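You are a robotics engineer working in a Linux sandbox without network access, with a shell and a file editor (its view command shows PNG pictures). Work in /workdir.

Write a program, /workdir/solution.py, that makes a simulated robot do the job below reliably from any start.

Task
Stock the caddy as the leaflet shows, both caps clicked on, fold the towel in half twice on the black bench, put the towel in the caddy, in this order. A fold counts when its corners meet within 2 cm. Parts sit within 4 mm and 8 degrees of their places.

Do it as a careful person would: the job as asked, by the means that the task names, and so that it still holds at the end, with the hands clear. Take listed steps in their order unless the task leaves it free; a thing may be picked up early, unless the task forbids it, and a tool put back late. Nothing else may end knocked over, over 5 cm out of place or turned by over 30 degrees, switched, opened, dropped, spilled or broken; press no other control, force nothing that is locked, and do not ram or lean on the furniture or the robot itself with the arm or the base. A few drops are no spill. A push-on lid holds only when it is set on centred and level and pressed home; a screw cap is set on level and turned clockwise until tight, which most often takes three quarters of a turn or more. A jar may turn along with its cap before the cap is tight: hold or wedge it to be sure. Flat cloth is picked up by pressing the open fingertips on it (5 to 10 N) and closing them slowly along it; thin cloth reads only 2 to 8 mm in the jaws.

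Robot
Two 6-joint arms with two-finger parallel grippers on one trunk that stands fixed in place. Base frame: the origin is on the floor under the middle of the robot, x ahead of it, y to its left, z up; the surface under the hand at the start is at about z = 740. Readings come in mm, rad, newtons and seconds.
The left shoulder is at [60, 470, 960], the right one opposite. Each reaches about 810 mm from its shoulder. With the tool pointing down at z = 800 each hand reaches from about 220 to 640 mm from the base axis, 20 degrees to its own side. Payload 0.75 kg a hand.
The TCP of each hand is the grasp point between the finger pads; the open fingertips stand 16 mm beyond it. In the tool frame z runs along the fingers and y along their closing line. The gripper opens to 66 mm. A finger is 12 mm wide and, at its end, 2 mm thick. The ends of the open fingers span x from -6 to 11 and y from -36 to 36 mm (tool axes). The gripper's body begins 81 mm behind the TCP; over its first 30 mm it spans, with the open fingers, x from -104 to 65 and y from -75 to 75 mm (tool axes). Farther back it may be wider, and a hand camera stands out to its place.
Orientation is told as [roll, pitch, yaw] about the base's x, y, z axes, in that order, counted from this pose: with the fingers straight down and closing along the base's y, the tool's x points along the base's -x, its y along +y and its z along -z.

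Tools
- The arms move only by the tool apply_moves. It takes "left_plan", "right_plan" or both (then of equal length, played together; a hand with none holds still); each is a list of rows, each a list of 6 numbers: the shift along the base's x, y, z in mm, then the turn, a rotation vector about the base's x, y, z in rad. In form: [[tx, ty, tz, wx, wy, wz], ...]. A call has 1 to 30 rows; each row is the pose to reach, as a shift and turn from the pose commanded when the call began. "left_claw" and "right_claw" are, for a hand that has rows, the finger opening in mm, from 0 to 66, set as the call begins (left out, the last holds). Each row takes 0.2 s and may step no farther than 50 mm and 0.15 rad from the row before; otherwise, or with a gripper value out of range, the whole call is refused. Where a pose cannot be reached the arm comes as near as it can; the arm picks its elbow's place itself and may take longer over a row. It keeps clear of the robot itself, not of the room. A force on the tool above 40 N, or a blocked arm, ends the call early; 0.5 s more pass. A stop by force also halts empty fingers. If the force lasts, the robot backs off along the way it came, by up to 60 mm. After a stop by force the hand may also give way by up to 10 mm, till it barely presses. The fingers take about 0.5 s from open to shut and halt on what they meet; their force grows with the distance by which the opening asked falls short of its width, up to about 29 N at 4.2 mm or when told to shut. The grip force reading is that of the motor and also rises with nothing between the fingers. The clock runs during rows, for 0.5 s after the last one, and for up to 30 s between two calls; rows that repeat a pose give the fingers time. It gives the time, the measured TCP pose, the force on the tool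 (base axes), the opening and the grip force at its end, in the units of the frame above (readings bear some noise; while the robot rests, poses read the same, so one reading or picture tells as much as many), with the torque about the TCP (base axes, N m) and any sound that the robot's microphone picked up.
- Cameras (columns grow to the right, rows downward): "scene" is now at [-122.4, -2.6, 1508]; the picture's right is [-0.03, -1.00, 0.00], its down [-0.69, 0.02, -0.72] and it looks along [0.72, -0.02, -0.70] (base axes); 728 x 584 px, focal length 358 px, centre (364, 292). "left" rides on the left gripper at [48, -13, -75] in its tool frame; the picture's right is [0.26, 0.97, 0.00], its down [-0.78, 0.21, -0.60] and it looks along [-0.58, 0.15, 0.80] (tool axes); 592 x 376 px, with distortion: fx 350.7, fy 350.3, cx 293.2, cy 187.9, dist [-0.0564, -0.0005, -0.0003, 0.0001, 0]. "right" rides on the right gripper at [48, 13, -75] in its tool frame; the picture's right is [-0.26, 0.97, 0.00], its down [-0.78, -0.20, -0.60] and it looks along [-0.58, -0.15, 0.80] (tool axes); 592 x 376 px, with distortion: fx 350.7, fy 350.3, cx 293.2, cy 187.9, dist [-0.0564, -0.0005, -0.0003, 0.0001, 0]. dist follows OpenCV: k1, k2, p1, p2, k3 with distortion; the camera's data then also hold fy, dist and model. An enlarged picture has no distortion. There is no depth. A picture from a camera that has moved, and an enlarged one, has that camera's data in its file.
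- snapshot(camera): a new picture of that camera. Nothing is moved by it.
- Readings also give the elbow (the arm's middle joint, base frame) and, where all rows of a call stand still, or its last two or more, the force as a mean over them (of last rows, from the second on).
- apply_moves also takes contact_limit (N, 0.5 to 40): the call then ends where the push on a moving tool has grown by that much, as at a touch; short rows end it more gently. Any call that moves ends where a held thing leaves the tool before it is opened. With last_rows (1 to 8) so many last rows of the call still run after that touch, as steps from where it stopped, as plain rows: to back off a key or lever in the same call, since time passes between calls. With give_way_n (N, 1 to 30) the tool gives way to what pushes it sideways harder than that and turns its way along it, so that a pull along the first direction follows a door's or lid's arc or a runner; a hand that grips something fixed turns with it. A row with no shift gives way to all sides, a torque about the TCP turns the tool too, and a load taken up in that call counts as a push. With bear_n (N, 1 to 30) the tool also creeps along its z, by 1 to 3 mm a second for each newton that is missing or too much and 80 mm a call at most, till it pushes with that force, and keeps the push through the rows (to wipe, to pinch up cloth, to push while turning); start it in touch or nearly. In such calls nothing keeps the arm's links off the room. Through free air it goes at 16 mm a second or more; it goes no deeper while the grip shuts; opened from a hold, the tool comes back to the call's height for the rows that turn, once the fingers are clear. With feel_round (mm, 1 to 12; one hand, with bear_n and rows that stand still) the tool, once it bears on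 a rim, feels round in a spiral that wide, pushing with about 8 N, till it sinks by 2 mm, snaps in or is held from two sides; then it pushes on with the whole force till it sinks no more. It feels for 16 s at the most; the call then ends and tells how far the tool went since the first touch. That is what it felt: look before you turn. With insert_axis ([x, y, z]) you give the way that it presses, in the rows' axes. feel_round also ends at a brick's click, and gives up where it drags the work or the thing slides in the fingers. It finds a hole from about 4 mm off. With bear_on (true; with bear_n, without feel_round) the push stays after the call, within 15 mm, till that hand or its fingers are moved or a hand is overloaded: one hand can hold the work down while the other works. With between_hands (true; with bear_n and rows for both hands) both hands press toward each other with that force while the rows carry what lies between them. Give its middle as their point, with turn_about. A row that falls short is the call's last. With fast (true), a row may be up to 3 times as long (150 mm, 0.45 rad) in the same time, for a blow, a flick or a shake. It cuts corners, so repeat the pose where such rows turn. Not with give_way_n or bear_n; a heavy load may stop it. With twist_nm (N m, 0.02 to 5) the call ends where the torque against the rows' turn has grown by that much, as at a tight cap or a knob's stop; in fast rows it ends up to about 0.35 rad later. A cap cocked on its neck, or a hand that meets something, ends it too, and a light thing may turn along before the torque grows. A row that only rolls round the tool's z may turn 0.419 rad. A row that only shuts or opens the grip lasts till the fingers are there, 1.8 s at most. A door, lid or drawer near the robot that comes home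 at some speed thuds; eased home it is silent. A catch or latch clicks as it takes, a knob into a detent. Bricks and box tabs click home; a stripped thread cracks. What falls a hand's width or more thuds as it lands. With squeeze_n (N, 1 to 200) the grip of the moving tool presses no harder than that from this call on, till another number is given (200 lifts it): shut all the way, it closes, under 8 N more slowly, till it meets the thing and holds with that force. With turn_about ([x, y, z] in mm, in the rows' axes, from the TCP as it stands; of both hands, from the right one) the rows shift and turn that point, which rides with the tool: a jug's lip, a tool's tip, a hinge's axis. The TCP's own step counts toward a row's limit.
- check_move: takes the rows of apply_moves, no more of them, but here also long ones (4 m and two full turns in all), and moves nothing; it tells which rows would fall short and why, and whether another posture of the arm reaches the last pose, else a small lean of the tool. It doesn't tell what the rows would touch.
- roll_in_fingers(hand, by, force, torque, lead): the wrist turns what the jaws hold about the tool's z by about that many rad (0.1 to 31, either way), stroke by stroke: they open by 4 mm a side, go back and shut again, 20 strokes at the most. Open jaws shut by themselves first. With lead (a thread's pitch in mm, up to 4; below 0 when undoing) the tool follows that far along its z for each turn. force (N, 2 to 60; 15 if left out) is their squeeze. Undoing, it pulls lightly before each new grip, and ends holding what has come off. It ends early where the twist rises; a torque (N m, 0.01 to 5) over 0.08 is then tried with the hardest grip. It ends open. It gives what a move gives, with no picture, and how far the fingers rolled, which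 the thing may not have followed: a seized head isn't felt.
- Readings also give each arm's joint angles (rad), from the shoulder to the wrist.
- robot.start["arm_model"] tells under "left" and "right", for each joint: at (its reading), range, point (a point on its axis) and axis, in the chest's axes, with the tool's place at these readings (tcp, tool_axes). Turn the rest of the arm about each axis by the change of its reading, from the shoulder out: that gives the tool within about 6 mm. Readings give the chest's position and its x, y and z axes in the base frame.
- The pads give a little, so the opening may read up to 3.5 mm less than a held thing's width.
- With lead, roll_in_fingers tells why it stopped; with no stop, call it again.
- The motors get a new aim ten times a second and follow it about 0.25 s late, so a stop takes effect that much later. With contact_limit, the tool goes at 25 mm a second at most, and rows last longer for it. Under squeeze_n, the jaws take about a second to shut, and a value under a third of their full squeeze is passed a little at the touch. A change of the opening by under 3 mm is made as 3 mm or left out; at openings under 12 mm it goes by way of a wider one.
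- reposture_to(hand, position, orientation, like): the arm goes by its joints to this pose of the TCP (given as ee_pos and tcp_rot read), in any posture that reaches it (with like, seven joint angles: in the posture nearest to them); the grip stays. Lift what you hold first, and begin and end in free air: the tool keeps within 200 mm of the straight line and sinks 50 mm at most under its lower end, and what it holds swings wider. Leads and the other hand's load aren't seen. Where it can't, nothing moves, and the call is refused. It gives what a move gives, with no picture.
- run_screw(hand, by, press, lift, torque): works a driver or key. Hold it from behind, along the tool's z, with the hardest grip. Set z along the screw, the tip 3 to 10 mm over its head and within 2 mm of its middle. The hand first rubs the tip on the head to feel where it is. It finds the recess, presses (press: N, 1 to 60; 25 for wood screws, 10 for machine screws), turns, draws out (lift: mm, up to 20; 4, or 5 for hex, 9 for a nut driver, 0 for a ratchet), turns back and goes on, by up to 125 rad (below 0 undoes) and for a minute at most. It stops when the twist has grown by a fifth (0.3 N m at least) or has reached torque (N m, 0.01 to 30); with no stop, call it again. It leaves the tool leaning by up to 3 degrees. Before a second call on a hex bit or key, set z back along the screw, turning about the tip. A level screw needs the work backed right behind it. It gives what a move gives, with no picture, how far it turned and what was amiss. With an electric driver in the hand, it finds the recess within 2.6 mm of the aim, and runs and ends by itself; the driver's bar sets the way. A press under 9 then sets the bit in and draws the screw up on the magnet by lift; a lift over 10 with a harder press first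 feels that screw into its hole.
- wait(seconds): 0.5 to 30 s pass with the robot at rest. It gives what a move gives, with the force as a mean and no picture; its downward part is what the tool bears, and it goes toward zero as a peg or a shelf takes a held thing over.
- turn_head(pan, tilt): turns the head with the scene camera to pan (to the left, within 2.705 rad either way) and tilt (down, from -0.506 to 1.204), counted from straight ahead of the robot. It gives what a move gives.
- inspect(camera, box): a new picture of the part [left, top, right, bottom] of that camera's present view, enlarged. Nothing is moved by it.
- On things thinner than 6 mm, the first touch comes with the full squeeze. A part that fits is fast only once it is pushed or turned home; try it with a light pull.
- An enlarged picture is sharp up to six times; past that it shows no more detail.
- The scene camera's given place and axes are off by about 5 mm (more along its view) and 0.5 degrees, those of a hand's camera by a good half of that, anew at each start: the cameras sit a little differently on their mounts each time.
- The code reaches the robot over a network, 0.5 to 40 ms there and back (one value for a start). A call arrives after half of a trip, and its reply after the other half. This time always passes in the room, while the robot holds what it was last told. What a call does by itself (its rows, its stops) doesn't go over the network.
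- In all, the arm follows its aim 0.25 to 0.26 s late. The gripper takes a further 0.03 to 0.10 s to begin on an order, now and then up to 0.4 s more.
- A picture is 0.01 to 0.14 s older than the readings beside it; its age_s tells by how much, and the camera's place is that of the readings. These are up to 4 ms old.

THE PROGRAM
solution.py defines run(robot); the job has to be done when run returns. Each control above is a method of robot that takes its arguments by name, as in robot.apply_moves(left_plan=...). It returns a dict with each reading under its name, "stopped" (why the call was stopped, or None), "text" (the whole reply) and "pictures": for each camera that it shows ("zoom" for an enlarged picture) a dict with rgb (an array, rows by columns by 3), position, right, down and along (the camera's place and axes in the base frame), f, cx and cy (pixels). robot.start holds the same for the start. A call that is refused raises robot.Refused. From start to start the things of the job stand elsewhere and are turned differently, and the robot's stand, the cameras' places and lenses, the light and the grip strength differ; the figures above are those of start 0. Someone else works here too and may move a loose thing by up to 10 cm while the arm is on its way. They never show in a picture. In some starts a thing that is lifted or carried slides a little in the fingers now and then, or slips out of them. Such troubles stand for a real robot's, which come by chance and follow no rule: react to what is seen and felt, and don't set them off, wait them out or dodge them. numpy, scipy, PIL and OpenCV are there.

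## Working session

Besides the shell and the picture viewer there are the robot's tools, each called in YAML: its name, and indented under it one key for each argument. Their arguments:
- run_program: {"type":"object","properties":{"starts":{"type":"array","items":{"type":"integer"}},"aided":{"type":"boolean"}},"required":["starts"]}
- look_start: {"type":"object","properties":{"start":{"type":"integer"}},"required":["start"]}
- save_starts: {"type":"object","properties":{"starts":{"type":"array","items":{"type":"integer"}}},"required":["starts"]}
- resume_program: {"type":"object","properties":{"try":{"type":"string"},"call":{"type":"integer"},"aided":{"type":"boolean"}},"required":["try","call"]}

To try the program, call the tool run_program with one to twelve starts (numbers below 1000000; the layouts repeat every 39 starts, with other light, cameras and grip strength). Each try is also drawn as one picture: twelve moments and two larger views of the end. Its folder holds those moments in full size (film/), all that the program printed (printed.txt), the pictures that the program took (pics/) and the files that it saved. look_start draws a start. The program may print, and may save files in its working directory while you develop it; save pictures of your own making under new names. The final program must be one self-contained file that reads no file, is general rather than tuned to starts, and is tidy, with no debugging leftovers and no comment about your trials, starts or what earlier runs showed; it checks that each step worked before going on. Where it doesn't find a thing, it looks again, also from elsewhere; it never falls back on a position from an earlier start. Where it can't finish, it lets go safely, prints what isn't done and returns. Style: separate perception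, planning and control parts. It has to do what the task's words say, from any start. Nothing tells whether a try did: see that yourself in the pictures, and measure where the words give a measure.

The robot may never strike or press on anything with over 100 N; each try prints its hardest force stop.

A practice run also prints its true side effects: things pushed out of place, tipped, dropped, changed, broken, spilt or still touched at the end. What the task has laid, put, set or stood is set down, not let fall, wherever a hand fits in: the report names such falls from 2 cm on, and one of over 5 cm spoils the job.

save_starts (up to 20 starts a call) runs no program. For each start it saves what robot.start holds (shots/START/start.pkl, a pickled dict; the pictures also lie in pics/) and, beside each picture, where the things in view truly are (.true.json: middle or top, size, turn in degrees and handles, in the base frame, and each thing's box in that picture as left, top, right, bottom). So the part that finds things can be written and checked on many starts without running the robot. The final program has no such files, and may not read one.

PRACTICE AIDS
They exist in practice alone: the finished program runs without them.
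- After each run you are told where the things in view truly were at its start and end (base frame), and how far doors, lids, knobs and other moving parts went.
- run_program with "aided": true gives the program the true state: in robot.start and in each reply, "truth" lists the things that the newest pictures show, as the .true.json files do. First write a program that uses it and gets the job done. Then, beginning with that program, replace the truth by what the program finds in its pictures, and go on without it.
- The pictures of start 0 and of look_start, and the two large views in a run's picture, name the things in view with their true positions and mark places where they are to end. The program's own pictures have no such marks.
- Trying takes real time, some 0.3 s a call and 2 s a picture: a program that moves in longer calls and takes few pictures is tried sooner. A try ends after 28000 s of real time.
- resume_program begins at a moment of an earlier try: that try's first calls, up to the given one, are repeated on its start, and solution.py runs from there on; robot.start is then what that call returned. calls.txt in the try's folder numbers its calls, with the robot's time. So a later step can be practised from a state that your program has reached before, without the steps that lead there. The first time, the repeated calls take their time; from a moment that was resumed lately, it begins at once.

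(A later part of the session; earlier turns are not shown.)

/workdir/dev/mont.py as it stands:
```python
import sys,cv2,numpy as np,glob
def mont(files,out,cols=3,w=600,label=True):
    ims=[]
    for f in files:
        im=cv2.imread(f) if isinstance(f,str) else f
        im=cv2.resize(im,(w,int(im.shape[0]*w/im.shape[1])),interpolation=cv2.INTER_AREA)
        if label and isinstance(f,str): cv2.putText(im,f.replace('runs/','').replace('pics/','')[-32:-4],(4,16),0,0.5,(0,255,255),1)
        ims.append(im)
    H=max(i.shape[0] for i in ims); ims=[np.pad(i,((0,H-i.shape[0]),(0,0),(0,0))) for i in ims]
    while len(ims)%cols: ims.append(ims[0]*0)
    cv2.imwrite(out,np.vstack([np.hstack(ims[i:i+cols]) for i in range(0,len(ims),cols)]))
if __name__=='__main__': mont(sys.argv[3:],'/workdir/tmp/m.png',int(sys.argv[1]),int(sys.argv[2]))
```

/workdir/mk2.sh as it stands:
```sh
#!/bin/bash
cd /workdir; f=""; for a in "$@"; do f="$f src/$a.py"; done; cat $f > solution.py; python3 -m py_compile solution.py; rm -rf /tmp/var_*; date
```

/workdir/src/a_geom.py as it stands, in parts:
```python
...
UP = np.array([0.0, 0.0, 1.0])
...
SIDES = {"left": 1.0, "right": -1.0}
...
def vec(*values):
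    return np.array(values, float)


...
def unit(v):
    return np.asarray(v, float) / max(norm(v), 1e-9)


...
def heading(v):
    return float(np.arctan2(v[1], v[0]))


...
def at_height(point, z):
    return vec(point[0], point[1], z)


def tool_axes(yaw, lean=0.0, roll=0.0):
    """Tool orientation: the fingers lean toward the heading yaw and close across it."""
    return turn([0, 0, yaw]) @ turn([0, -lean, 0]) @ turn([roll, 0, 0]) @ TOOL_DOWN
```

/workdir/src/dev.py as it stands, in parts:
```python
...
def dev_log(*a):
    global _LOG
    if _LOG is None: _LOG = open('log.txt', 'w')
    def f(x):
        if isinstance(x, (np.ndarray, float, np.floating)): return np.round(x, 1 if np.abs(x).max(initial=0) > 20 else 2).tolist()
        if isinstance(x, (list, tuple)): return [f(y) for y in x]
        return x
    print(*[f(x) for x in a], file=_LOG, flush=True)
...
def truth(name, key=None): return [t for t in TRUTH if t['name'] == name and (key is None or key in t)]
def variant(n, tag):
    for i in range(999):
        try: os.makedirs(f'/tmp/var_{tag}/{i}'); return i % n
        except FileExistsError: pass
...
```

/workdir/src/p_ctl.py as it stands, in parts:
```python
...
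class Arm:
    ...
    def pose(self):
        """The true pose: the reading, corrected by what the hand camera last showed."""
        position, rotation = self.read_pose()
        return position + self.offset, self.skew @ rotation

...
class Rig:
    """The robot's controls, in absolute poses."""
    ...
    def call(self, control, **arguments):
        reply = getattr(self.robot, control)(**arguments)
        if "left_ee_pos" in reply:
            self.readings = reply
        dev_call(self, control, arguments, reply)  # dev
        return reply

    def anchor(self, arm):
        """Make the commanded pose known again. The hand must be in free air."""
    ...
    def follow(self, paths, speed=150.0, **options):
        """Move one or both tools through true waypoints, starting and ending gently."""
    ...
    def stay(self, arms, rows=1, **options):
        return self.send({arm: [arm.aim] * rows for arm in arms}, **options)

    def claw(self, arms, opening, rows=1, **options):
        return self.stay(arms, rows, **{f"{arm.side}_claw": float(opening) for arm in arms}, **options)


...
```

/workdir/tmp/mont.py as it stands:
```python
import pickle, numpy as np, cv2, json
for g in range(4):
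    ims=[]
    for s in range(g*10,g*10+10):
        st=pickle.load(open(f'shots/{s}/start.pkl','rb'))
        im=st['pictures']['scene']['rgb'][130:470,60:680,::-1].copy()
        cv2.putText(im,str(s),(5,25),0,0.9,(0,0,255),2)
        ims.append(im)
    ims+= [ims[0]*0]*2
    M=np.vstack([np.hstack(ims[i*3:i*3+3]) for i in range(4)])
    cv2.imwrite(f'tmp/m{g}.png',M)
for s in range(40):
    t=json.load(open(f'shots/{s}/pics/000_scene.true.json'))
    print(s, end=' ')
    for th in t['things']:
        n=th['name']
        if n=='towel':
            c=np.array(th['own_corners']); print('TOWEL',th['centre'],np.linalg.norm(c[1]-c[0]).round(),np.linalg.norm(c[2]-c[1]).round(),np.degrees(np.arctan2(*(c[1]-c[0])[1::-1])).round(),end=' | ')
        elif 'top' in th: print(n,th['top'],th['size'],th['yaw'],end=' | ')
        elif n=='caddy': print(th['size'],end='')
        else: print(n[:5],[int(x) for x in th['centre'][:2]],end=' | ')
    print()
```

View /workdir/tmp/m.png

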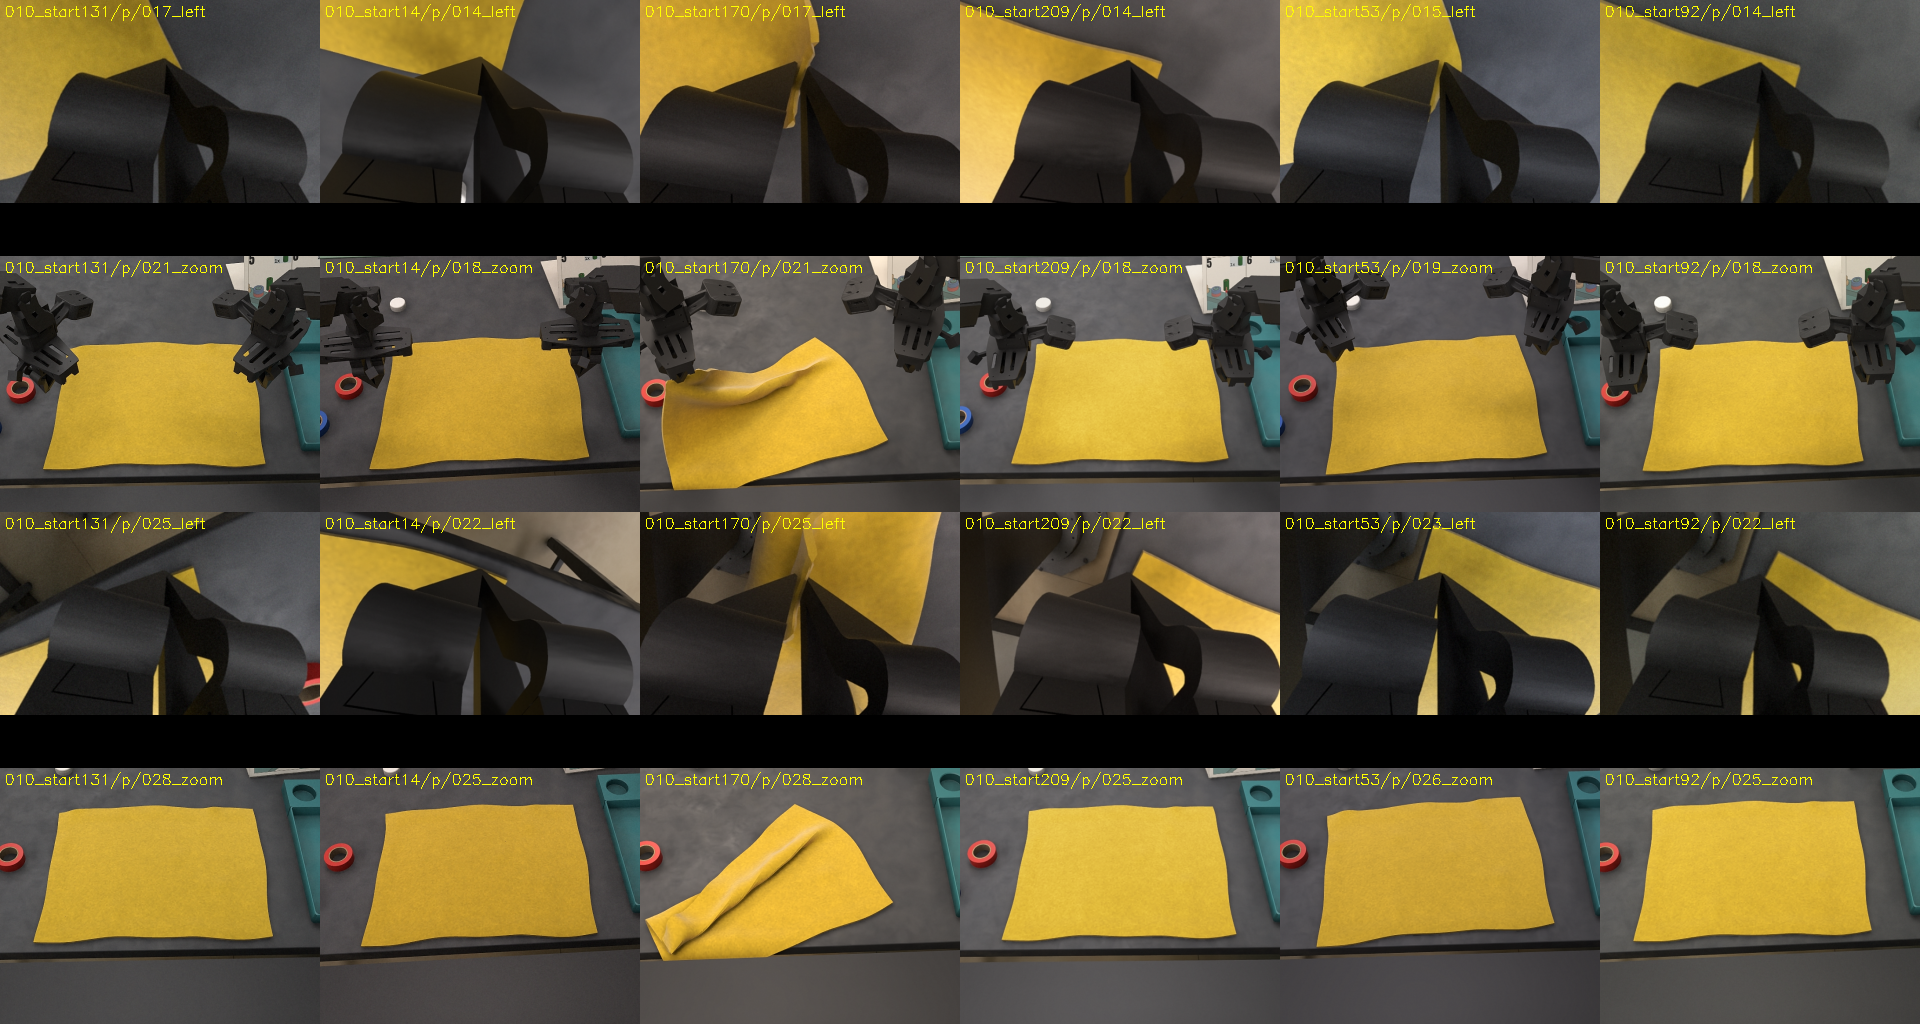

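```bash
cd /workdir; for d in runs/010*; do grep -E "VARI|bear_n" $d/log.txt | cut -c1-150; done | grep -v "{'bear_n': 7}"
cat > src/x_pinch.py <<'E'
def corners(rig,tag=''):
    rig.call('snapshot',camera='scene'); t=truth('towel')[0]; C=np.array(t['own_corners']); dev_log('TOWEL',tag,C,t['top_z'],t['lies_open']); return C
def run(robot):
    rig=Rig(robot); v=variant(6,'f'); dev_log('VARIANT',v)
    A=list(rig.arms.values()); L,R=rig.left,rig.right; sg={L:1,R:-1}
    for a in A: rig.anchor(a)
    rig.follow({a:[(vec(380,SIDES[a.side]*300,930),tool_axes(0))] for a in A},speed=200)
    force,slow=[(7,0),(7,1),(10,0),(4,0),(7,2),(14,0)][v]
    k=0
    for op,edge in [(30,8),(40,8),(40,0),(40,-8),(54,4),(54,-10),(34,20),(66,-18)]:
        C=corners(rig); ends={L:(C[0],C[3]),R:(C[1],C[2])}; k+=1
        G={}; O={}
        for a in A:
            p,q=ends[a]; s=[.85,.5][k%2]; e=p+(q-p)*s; d=unit(q-p); n=np.cross(UP,d)*-sg[a]
            G[a]=at_height(e+n*(op/2+edge),772); O[a]=tool_axes(heading(d))
        rig.follow({a:[(G[a]+20*UP,O[a]),(G[a],O[a])] for a in A},left_claw=op,right_claw=op,squeeze_n=200)
        rig.follow({a:[(G[a]-10*UP,O[a])] for a in A})
        res=[]
        for a in A:
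            rig.stay([a],3,bear_n=force); t=rig.readings['time_s']
            if slow==1: rig.claw([a],0,8,bear_n=force,squeeze_n=6); rig.claw([a],0,1,squeeze_n=200)
            elif slow==2:
                for w in np.arange(op-8,5,-8): rig.claw([a],w,1,bear_n=force)
                rig.claw([a],0,3,bear_n=force)
            else: rig.claw([a],0,5,bear_n=force)
            res+=[round(rig.readings['time_s']-t,1),a.opening]
        P={a:a.pose()[0] for a in A}
        for i in range(2):
            if not rig.follow({a:[(P[a]+[0,-sg[a]*12,45],O[a])] for a in A},speed=60)['stopped']: break
        dev_log('RES',op,edge,res,'after',[a.opening for a in A])
        rig.call('snapshot',camera='left')
        rig.follow({a:[(P[a]+[0,sg[a]*op*.5,12],O[a])] for a in A},speed=60)
        rig.claw(A,30)
        rig.follow({a:[(a.pose()[0]+[0,0,50],O[a])] for a in A})
        for a in A: rig.anchor(a)
E
./mk2.sh a_geom dev k_kin p_ctl x_pinch
```

```text
VARIANT 0
 # 12 18.7 apply L [529.6, 177.9, 759.6] F [-3.6, 1.8, 9.3] op 5.4 {'left_claw': 0.0, 'bear_n': 7} 
 # 14 26.4 apply R [533.2, -185.3, 759.2] F [-7.1, -4.1, 9.7] op 5.7 {'right_claw': 0.0, 'bear_n': 7} 
VARIANT 3
 # 9 16.2 apply L [543.9, 176.9, 759.3] F [-7.6, 5.0, 9.1] op 0.0 {'left_claw': 0.0, 'bear_n': 7} 
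 # 11 19.3 apply R [545.6, -186.8, 759.2] F [-8.7, -5.0, 8.7] op 0.0 {'right_claw': 0.0, 'bear_n': 7} 
VARIANT 5
 # 12 18.4 apply L [527.1, 174.5, 759.2] F [0.4, 0.0, 10.2] op 7.9 {'left_claw': 0.0, 'bear_n': 7} 
 # 14 26.5 apply R [531.5, -182.1, 759.0] F [2.0, 3.9, 9.1] op 8.7 {'right_claw': 0.0, 'bear_n': 7} 
VARIANT 4
 # 9 17.5 apply L [534.4, 184.2, 759.2] F [-5.7, 1.9, 9.8] op 4.6 {'left_claw': 0.0, 'bear_n': 7} 
 # 11 25.1 apply R [541.3, -189.6, 759.4] F [-4.2, -3.1, 9.9] op 0.0 {'right_claw': 0.0, 'bear_n': 7} 
VARIANT 1
 # 10 16.5 apply L [530.9, 177.3, 759.5] F [-3.5, 1.9, 8.8] op 3.1 {'left_claw': 0.0, 'bear_n': 7} 
 # 12 24.1 apply R [532.9, -188.0, 759.3] F [-0.6, 0.7, 10.1] op 0.0 {'right_claw': 0.0, 'bear_n': 7} 
VARIANT 2
 # 9 17.3 apply L [532.0, 183.3, 759.0] F [-3.7, 2.7, 10.0] op 5.9 {'left_claw': 0.0, 'bear_n': 7} 
 # 11 24.9 apply R [535.0, -191.3, 759.0] F [-6.7, -4.7, 9.4] op 7.0 {'right_claw': 0.0, 'bear_n': 7} 
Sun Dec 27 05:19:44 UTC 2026
```

run_program:
  starts: [14,53,92,131,170,209]
  aided: true

```text
start 14: the program ran to its end; ended at 206 s after 131 calls; force stops 0; side effects: none; picture: runs/011_start14/film.png
truly, at the start (base frame, mm): round brush middle [488.0, 400.0, 768.0], turned -170.0 degrees; red tape roll middle [432.0, 273.0, 749.0], turned -108.0 degrees; blue tape roll middle [345.0, 325.0, 749.0], turned -36.0 degrees; waste bag roll middle [616.0, 442.0, 770.0], turned 18.0 degrees; peg cap middle [678.0, 197.0, 748.0], turned 102.0 degrees; peg cap middle [422.0, 397.0, 748.0], turned -113.0 degrees; towel middle [401.0, -3.0, 743.0], its own corners [[248.0, 205.0, 743.0], [251.0, -197.0, 743.0], [548.0, -205.0, 743.0], [545.0, 197.0, 743.0]], 100% lying open; black bench top [564.0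, -30.0, 740.0], turned 0.0 degrees; caddy top [410.0, -375.0, 744.0], turned -90.0 degrees; caddy middle [448.0, -375.0, 790.0], turned -90.0 degrees
truly, at the end (base frame, mm): round brush middle [488.0, 400.0, 768.0], turned -170.0 degrees; red tape roll middle [432.0, 273.0, 749.0], turned -108.0 degrees; blue tape roll middle [345.0, 325.0, 749.0], turned -36.0 degrees; waste bag roll middle [616.0, 442.0, 770.0], turned 18.0 degrees; peg cap middle [678.0, 197.0, 748.0], turned 102.0 degrees; peg cap middle [422.0, 397.0, 748.0], turned -113.0 degrees; towel middle [383.0, 54.0, 745.0], its own corners [[268.0, 274.0, 743.0], [224.0, -125.0, 743.0], [479.0, -155.0, 743.0], [531.0, 234.0, 743.0]], 91% lying open; black bench top [564.0, -30.0, 740.0], turned 0.0 degrees; caddy top [410.0, -375.0, 744.0], turned -90.0 degrees; caddy middle [448.0, -375.0, 790.0], turned -90.0 degrees; leaflet middle [766.0, -401.0, 873.0], turned -83.0 degrees

start 53: the program ran to its end; ended at 234 s after 190 calls; force stops 0; side effects: none; picture: runs/011_start53/film.png
truly, at the start (base frame, mm): round brush middle [488.0, 400.0, 768.0], turned -170.0 degrees; red tape roll middle [432.0, 273.0, 749.0], turned -108.0 degrees; blue tape roll middle [345.0, 325.0, 749.0], turned -36.0 degrees; waste bag roll middle [616.0, 442.0, 770.0], turned 18.0 degrees; peg cap middle [678.0, 197.0, 748.0], turned 102.0 degrees; peg cap middle [422.0, 397.0, 748.0], turned -113.0 degrees; towel middle [401.0, -3.0, 743.0], its own corners [[248.0, 205.0, 743.0], [251.0, -197.0, 743.0], [548.0, -205.0, 743.0], [545.0, 197.0, 743.0]], 100% lying open; black bench top [564.0, -30.0, 740.0], turned 0.0 degrees; caddy top [410.0, -375.0, 744.0], turned -90.0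 degrees; caddy middle [448.0, -375.0, 790.0], turned -90.0 degrees
truly, at the end (base frame, mm): round brush middle [488.0, 400.0, 768.0], turned -170.0 degrees; red tape roll middle [432.0, 273.0, 749.0], turned -108.0 degrees; blue tape roll middle [345.0, 325.0, 749.0], turned -36.0 degrees; waste bag roll middle [616.0, 442.0, 770.0], turned 18.0 degrees; peg cap middle [678.0, 197.0, 748.0], turned 102.0 degrees; peg cap middle [422.0, 397.0, 748.0], turned -113.0 degrees; towel middle [403.0, 66.0, 744.0], its own corners [[260.0, 261.0, 743.0], [266.0, -137.0, 743.0], [515.0, -117.0, 743.0], [536.0, 269.0, 743.0]], 92% lying open; black bench top [564.0, -30.0, 740.0], turned 0.0 degrees; caddy top [410.0, -375.0, 744.0], turned -90.0 degrees; caddy middle [448.0, -375.0, 790.0], turned -90.0 degrees; leaflet middle [766.0, -401.0, 873.0], turned -83.0 degrees

start 92: the program ran to its end; ended at 156 s after 115 calls; force stops 0; side effects: none; picture: runs/011_start92/film.png
truly, at the start (base frame, mm): round brush middle [488.0, 400.0, 768.0], turned -170.0 degrees; red tape roll middle [432.0, 273.0, 749.0], turned -108.0 degrees; blue tape roll middle [345.0, 325.0, 749.0], turned -36.0 degrees; waste bag roll middle [616.0, 442.0, 770.0], turned 18.0 degrees; peg cap middle [678.0, 197.0, 748.0], turned 102.0 degrees; peg cap middle [422.0, 397.0, 748.0], turned -113.0 degrees; towel middle [401.0, -3.0, 743.0], its own corners [[248.0, 205.0, 743.0], [251.0, -197.0, 743.0], [548.0, -205.0, 743.0], [545.0, 197.0, 743.0]], 100% lying open; black bench top [564.0, -30.0, 740.0], turned 0.0 degrees; caddy top [410.0, -375.0, 744.0], turned -90.0 degrees; caddy middle [448.0, -375.0, 790.0], turned -90.0 degrees
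truly, at the end (base frame, mm): round brush middle [488.0, 400.0, 768.0], turned -170.0 degrees; red tape roll middle [432.0, 277.0, 749.0], turned -109.0 degrees; blue tape roll middle [345.0, 325.0, 749.0], turned -36.0 degrees; waste bag roll middle [616.0, 442.0, 770.0], turned 18.0 degrees; peg cap middle [678.0, 197.0, 748.0], turned 102.0 degrees; peg cap middle [422.0, 397.0, 748.0], turned -113.0 degrees; towel middle [397.0, 63.0, 744.0], its own corners [[244.0, 263.0, 743.0], [260.0, -138.0, 743.0], [543.0, -133.0, 743.0], [527.0, 260.0, 744.0]], 98% lying open; black bench top [564.0, -30.0, 740.0], turned 0.0 degrees; caddy top [410.0, -375.0, 744.0], turned -90.0 degrees; caddy middle [448.0, -375.0, 790.0], turned -90.0 degrees; leaflet middle [766.0, -401.0, 873.0], turned -83.0 degrees

start 131: the program ran to its end; ended at 179 s after 117 calls; force stops 0; side effects: none; picture: runs/011_start131/film.png
truly, at the start (base frame, mm): round brush middle [488.0, 400.0, 768.0], turned -170.0 degrees; red tape roll middle [432.0, 273.0, 749.0], turned -108.0 degrees; blue tape roll middle [345.0, 325.0, 749.0], turned -36.0 degrees; waste bag roll middle [616.0, 442.0, 770.0], turned 18.0 degrees; peg cap middle [678.0, 197.0, 748.0], turned 102.0 degrees; peg cap middle [422.0, 397.0, 748.0], turned -113.0 degrees; towel middle [401.0, -3.0, 743.0], its own corners [[248.0, 205.0, 743.0], [251.0, -197.0, 743.0], [548.0, -205.0, 743.0], [545.0, 197.0, 743.0]], 100% lying open; black bench top [564.0, -30.0, 740.0], turned 0.0 degrees; caddy top [410.0, -375.0, 744.0], turned -90.0 degrees; caddy middle [448.0, -375.0, 790.0], turned -90.0 degrees
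truly, at the end (base frame, mm): round brush middle [488.0, 400.0, 768.0], turned -170.0 degrees; red tape roll middle [432.0, 273.0, 749.0], turned -108.0 degrees; blue tape roll middle [345.0, 325.0, 749.0], turned -36.0 degrees; waste bag roll middle [616.0, 442.0, 770.0], turned 18.0 degrees; peg cap middle [678.0, 197.0, 748.0], turned 102.0 degrees; peg cap middle [422.0, 397.0, 748.0], turned -113.0 degrees; towel middle [401.0, 71.0, 745.0], its own corners [[252.0, 267.0, 743.0], [275.0, -135.0, 743.0], [529.0, -110.0, 743.0], [525.0, 275.0, 743.0]], 91% lying open; black bench top [564.0, -30.0, 740.0], turned 0.0 degrees; caddy top [410.0, -375.0, 744.0], turned -90.0 degrees; caddy middle [448.0, -375.0, 790.0], turned -90.0 degrees; leaflet middle [766.0, -401.0, 873.0], turned -83.0 degrees

start 170: the program ran to its end; ended at 161 s after 115 calls; force stops 0; side effects: none; picture: runs/011_start170/film.png
truly, at the start (base frame, mm): round brush middle [488.0, 400.0, 768.0], turned -170.0 degrees; red tape roll middle [432.0, 273.0, 749.0], turned -108.0 degrees; blue tape roll middle [345.0, 325.0, 749.0], turned -36.0 degrees; waste bag roll middle [616.0, 442.0, 770.0], turned 18.0 degrees; peg cap middle [678.0, 197.0, 748.0], turned 102.0 degrees; peg cap middle [422.0, 397.0, 748.0], turned -113.0 degrees; towel middle [401.0, -3.0, 743.0], its own corners [[248.0, 205.0, 743.0], [251.0, -197.0, 743.0], [548.0, -205.0, 743.0], [545.0, 197.0, 743.0]], 100% lying open; black bench top [564.0, -30.0, 740.0], turned 0.0 degrees; caddy top [410.0, -375.0, 744.0], turned -90.0 degrees
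truly, at the end (base frame, mm): round brush middle [488.0, 400.0, 768.0], turned -170.0 degrees; red tape roll middle [503.0, 263.0, 749.0], turned -123.0 degrees; blue tape roll middle [345.0, 325.0, 749.0], turned -36.0 degrees; waste bag roll middle [616.0, 442.0, 770.0], turned 18.0 degrees; peg cap middle [678.0, 197.0, 748.0], turned 102.0 degrees; peg cap middle [422.0, 397.0, 748.0], turned -113.0 degrees; towel middle [404.0, 50.0, 744.0], its own corners [[259.0, 247.0, 743.0], [262.0, -150.0, 743.0], [522.0, -138.0, 743.0], [542.0, 248.0, 743.0]], 95% lying open; black bench top [564.0, -30.0, 740.0], turned 0.0 degrees; caddy top [410.0, -375.0, 744.0], turned -90.0 degrees; caddy middle [448.0, -375.0, 790.0], turned -90.0 degrees; leaflet middle [766.0, -401.0, 873.0], turned -83.0 degrees

start 209: the program ran to its end; ended at 161 s after 115 calls; force stops 0; side effects: none; picture: runs/011_start209/film.png
truly, at the start (base frame, mm): round brush middle [488.0, 400.0, 768.0], turned -170.0 degrees; red tape roll middle [432.0, 273.0, 749.0], turned -108.0 degrees; blue tape roll middle [345.0, 325.0, 749.0], turned -36.0 degrees; waste bag roll middle [616.0, 442.0, 770.0], turned 18.0 degrees; peg cap middle [678.0, 197.0, 748.0], turned 102.0 degrees; peg cap middle [422.0, 397.0, 748.0], turned -113.0 degrees; towel middle [401.0, -3.0, 743.0], its own corners [[248.0, 205.0, 743.0], [251.0, -197.0, 743.0], [548.0, -205.0, 743.0], [545.0, 197.0, 743.0]], 100% lying open; black bench top [564.0, -30.0, 740.0], turned 0.0 degrees; caddy top [410.0, -375.0, 744.0], turned -90.0 degrees; caddy middle [448.0, -375.0, 790.0], turned -90.0 degrees
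truly, at the end (base frame, mm): round brush middle [488.0, 400.0, 768.0], turned -170.0 degrees; red tape roll middle [428.0, 284.0, 749.0], turned -102.0 degrees; blue tape roll middle [345.0, 325.0, 749.0], turned -36.0 degrees; waste bag roll middle [616.0, 442.0, 770.0], turned 18.0 degrees; peg cap middle [678.0, 197.0, 748.0], turned 102.0 degrees; peg cap middle [422.0, 397.0, 748.0], turned -113.0 degrees; towel middle [394.0, 96.0, 744.0], its own corners [[244.0, 290.0, 743.0], [257.0, -108.0, 743.0], [537.0, -81.0, 743.0], [517.0, 306.0, 746.0]], 95% lying open; black bench top [564.0, -30.0, 740.0], turned 0.0 degrees; caddy top [410.0, -375.0, 744.0], turned -90.0 degrees; caddy middle [448.0, -375.0, 790.0], turned -90.0 degrees; leaflet middle [766.0, -401.0, 873.0], turned -83.0 degrees
```

```bash
cd /workdir; for d in runs/011*; do echo $d; grep -E "VARI|RES" $d/log.txt | cut -c1-200; done; python3 dev/mont.py 8 240 $(for d in runs/011*; do ls $d/p/*left.png; done)
```

```text
runs/011_start131
VARIANT 0
RES 30 8 [6.3, 4.2, 6.4, 5.1] after [3.3, 4.8]
RES 40 8 [2.8, 4.2, 2.1, 4.2] after [4.2, 4.2]
RES 40 0 [1.7, 3.9, 6.4, 6.0] after [3.9, 4.2]
RES 40 -8 [1.8, 3.6, 1.7, 3.0] after [3.6, 0.0]
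RES 54 4 [6.3, 5.1, 3.1, 4.2] after [5.1, 4.2]
RES 54 -10 [2.2, 4.8, 2.5, 3.9] after [4.5, 3.9]
RES 34 20 [6.3, 7.5, 6.3, 5.1] after [0.0, 2.4]
RES 66 -18 [6.3, 8.4, 2.6, 3.9] after [4.5, 3.9]
runs/011_start14
VARIANT 1
RES 30 8 [5.0, 4.6, 4.2, 6.5] after [4.1, 3.5]
RES 40 8 [5.0, 6.8, 5.2, 6.2] after [4.1, 5.9]
RES 40 0 [5.8, 4.3, 5.4, 4.3] after [4.1, 4.3]
RES 40 -8 [4.8, 4.6, 5.2, 8.1] after [4.1, 3.5]
RES 54 4 [6.3, 6.2, 6.0, 4.6] after [5.7, 4.6]
RES 54 -10 [5.8, 7.0, 6.3, 4.6] after [2.7, 3.8]
RES 34 20 [7.0, 4.1, 4.1, 6.8] after [4.1, 6.2]
RES 66 -18 [7.6, 4.3, 7.4, 8.4] after [4.1, 3.8]
runs/011_start170
VARIANT 2
RES 30 8 [2.6, 3.0, 6.3, 5.0] after [2.5, 5.0]
RES 40 8 [1.7, 3.6, 2.7, 3.8] after [3.4, 3.8]
RES 40 0 [1.7, 3.3, 2.3, 5.8] after [3.1, 3.8]
RES 40 -8 [1.7, 0.0, 2.1, 3.4] after [0.0, 3.4]
RES 54 4 [2.6, 5.8, 6.3, 8.5] after [4.3, 4.0]
RES 54 -10 [2.0, 4.0, 2.1, 2.5] after [3.9, 2.4]
RES 34 20 [6.4, 5.8, 2.3, 3.4] after [5.5, 3.3]
RES 66 -18 [6.3, 14.2, 2.3, 3.8] after [14.2, 3.0]
runs/011_start209
VARIANT 3
RES 30 8 [2.5, 4.6, 2.1, 4.3] after [4.3, 3.6]
RES 40 8 [2.9, 4.3, 2.7, 4.0] after [4.0, 4.0]
RES 40 0 [2.7, 4.3, 2.7, 4.0] after [4.3, 4.0]
RES 40 -8 [2.1, 3.6, 1.9, 0.0] after [3.3, 0.0]
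RES 54 4 [2.3, 4.6, 6.3, 6.6] after [4.0, 5.9]
RES 54 -10 [2.1, 3.6, 2.4, 4.3] after [3.6, 4.3]
RES 34 20 [6.3, 5.6, 6.3, 7.6] after [5.6, 3.6]
RES 66 -18 [1.9, 3.6, 2.3, 2.6] after [3.6, 2.6]
runs/011_start53
VARIANT 4
RES 30 8 [4.3, 0.0, 4.8, 2.8] after [0.0, 2.4]
RES 40 8 [6.0, 4.2, 7.0, 3.8] after [4.2, 3.8]
RES 40 0 [6.5, 4.2, 10.6, 8.0] after [4.2, 2.8]
RES 40 -8 [6.2, 4.2, 6.3, 3.5] after [3.8, 3.1]
RES 54 4 [12.7, 7.3, 8.0, 7.3] after [7.3, 4.2]
RES 54 -10 [11.6, 6.6, 8.2, 3.8] after [5.9, 3.5]
RES 34 20 [5.4, 4.5, 5.0, 3.8] after [4.5, 3.8]
RES 66 -18 [13.5, 6.3, 7.9, 3.8] after [6.3, 3.5]
runs/011_start92
VARIANT 5
RES 30 8 [2.7, 3.7, 2.1, 7.8] after [3.0, 4.1]
RES 40 8 [6.3, 5.9, 2.1, 4.1] after [4.1, 4.1]
RES 40 0 [1.7, 3.3, 2.7, 4.4] after [3.0, 4.4]
RES 40 -8 [1.7, 3.7, 1.7, 4.4] after [3.3, 4.4]
RES 54 4 [2.5, 14.4, 2.8, 6.3] after [14.4, 4.1]
RES 54 -10 [2.7, 4.8, 2.3, 8.5] after [4.8, 4.1]
RES 34 20 [6.3, 7.0, 2.4, 8.9] after [4.1, 8.1]
RES 66 -18 [2.5, 4.4, 2.3, 6.7] after [4.1, 4.1]
```

View /workdir/tmp/m.png

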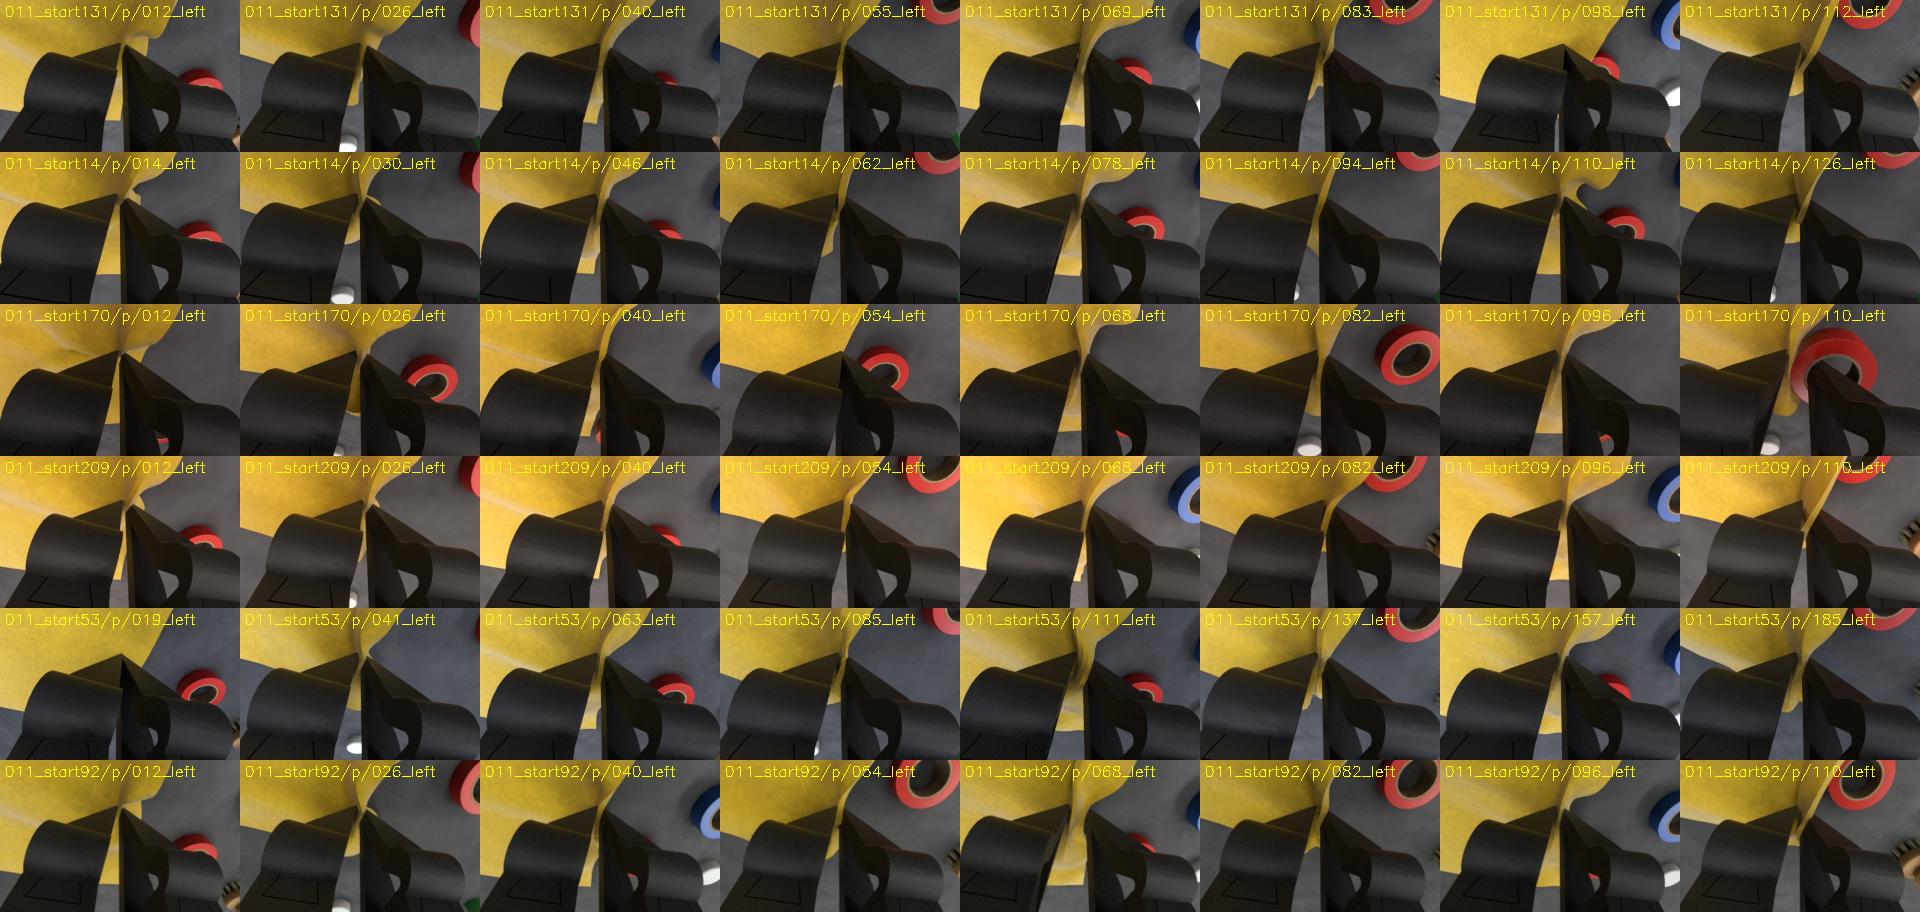

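```bash
cd /workdir && ls -la . src dev runs | head -120 && cat mk2.sh
```

```text
.:
total 68
drwxr-xr-x 10 agent agent  4096 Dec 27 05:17 .
drwxr-xr-x 22 root  root   4096 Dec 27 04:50 ..
drwxr-xr-x  2 agent agent  4096 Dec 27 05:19 __pycache__
drwxr-xr-x  2 agent agent  4096 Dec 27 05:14 dev
-rwxr-xr-x  1 agent agent   129 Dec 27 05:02 mk.sh
-rwxr-xr-x  1 agent agent   154 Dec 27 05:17 mk2.sh
drwxr-xr-x  2 agent agent  4096 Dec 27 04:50 pics
drwxr-xr-x 29 agent agent  4096 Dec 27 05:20 runs
drwxr-xr-x 42 agent agent  4096 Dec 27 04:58 shots
-rw-r--r--  1 agent agent 15863 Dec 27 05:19 solution.py
drwxr-xr-x  2 agent agent  4096 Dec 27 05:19 src
drwxr-xr-x  3 agent agent  4096 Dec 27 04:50 start0
drwxr-xr-x  2 agent agent  4096 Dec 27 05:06 tmp

dev:
total 48
drwxr-xr-x  2 agent agent 4096 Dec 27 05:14 .
drwxr-xr-x 10 agent agent 4096 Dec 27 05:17 ..
-rw-r--r--  1 agent agent 3922 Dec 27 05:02 base.py
-rw-r--r--  1 agent agent 1240 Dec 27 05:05 cad.py
-rw-r--r--  1 agent agent  943 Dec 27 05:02 e1.py
-rw-r--r--  1 agent agent  994 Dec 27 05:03 e2.py
-rw-r--r--  1 agent agent 1759 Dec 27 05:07 e3.py
-rw-r--r--  1 agent agent 1602 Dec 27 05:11 e4.py
-rw-r--r--  1 agent agent 1024 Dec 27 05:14 e5.py
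-rw-r--r--  1 agent agent 1230 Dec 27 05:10 kin.py
-rw-r--r--  1 agent agent  739 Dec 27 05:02 mont.py
-rw-r--r--  1 agent agent 3340 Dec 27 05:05 vis.py

runs:
total 116
drwxr-xr-x 29 agent agent 4096 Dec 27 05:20 .
drwxr-xr-x 10 agent agent 4096 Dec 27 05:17 ..
drwxr-xr-x  3 agent agent 4096 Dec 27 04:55 002_start1
drwxr-xr-x  4 agent agent 4096 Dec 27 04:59 004_start0
drwxr-xr-x  4 agent agent 4096 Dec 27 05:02 005_start1
drwxr-xr-x  4 agent agent 4096 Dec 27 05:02 005_start3
drwxr-xr-x  4 agent agent 4096 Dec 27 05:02 005_start35
drwxr-xr-x  4 agent agent 4096 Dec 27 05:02 005_start5
drwxr-xr-x  4 agent agent 4096 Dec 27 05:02 005_start6
drwxr-xr-x  4 agent agent 4096 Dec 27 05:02 005_start8
drwxr-xr-x  4 agent agent 4096 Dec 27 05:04 006_start0
drwxr-xr-x  4 agent agent 4096 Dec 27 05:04 006_start1
drwxr-xr-x  4 agent agent 4096 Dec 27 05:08 007_start14
drwxr-xr-x  4 agent agent 4096 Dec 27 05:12 008_start0
drwxr-xr-x  4 agent agent 4096 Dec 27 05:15 009_start0
drwxr-xr-x  4 agent agent 4096 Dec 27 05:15 009_start1
drwxr-xr-x  4 agent agent 4096 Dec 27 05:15 009_start2
drwxr-xr-x  5 agent agent 4096 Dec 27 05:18 010_start131
drwxr-xr-x  5 agent agent 4096 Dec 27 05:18 010_start14
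drwxr-xr-x  5 agent agent 4096 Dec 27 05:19 010_start170
drwxr-xr-x  5 agent agent 4096 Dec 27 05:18 010_start209
drwxr-xr-x  5 agent agent 4096 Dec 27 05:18 010_start53
drwxr-xr-x  5 agent agent 4096 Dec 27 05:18 010_start92
drwxr-xr-x  5 agent agent 4096 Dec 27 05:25 011_start131
drwxr-xr-x  5 agent agent 4096 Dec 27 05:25 011_start14
drwxr-xr-x  5 agent agent 4096 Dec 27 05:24 011_start170
drwxr-xr-x  5 agent agent 4096 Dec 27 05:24 011_start209
drwxr-xr-x  5 agent agent 4096 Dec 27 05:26 011_start53
drwxr-xr-x  5 agent agent 4096 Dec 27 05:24 011_start92

src:
total 36
drwxr-xr-x  2 agent agent 4096 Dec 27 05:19 .
drwxr-xr-x 10 agent agent 4096 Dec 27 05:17 ..
-rw-r--r--  1 agent agent 1718 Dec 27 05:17 a_geom.py
-rw-r--r--  1 agent agent 2315 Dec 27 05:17 dev.py
-rw-r--r--  1 agent agent 2319 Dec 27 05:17 k_kin.py
-rw-r--r--  1 agent agent 7546 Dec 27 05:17 p_ctl.py
-rw-r--r--  1 agent agent 2064 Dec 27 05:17 x_fold1.py
-rw-r--r--  1 agent agent 1965 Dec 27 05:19 x_pinch.py
#!/bin/bash
cd /workdir; f=""; for a in "$@"; do f="$f src/$a.py"; done; cat $f > solution.py; python3 -m py_compile solution.py; rm -rf /tmp/var_*; date
```

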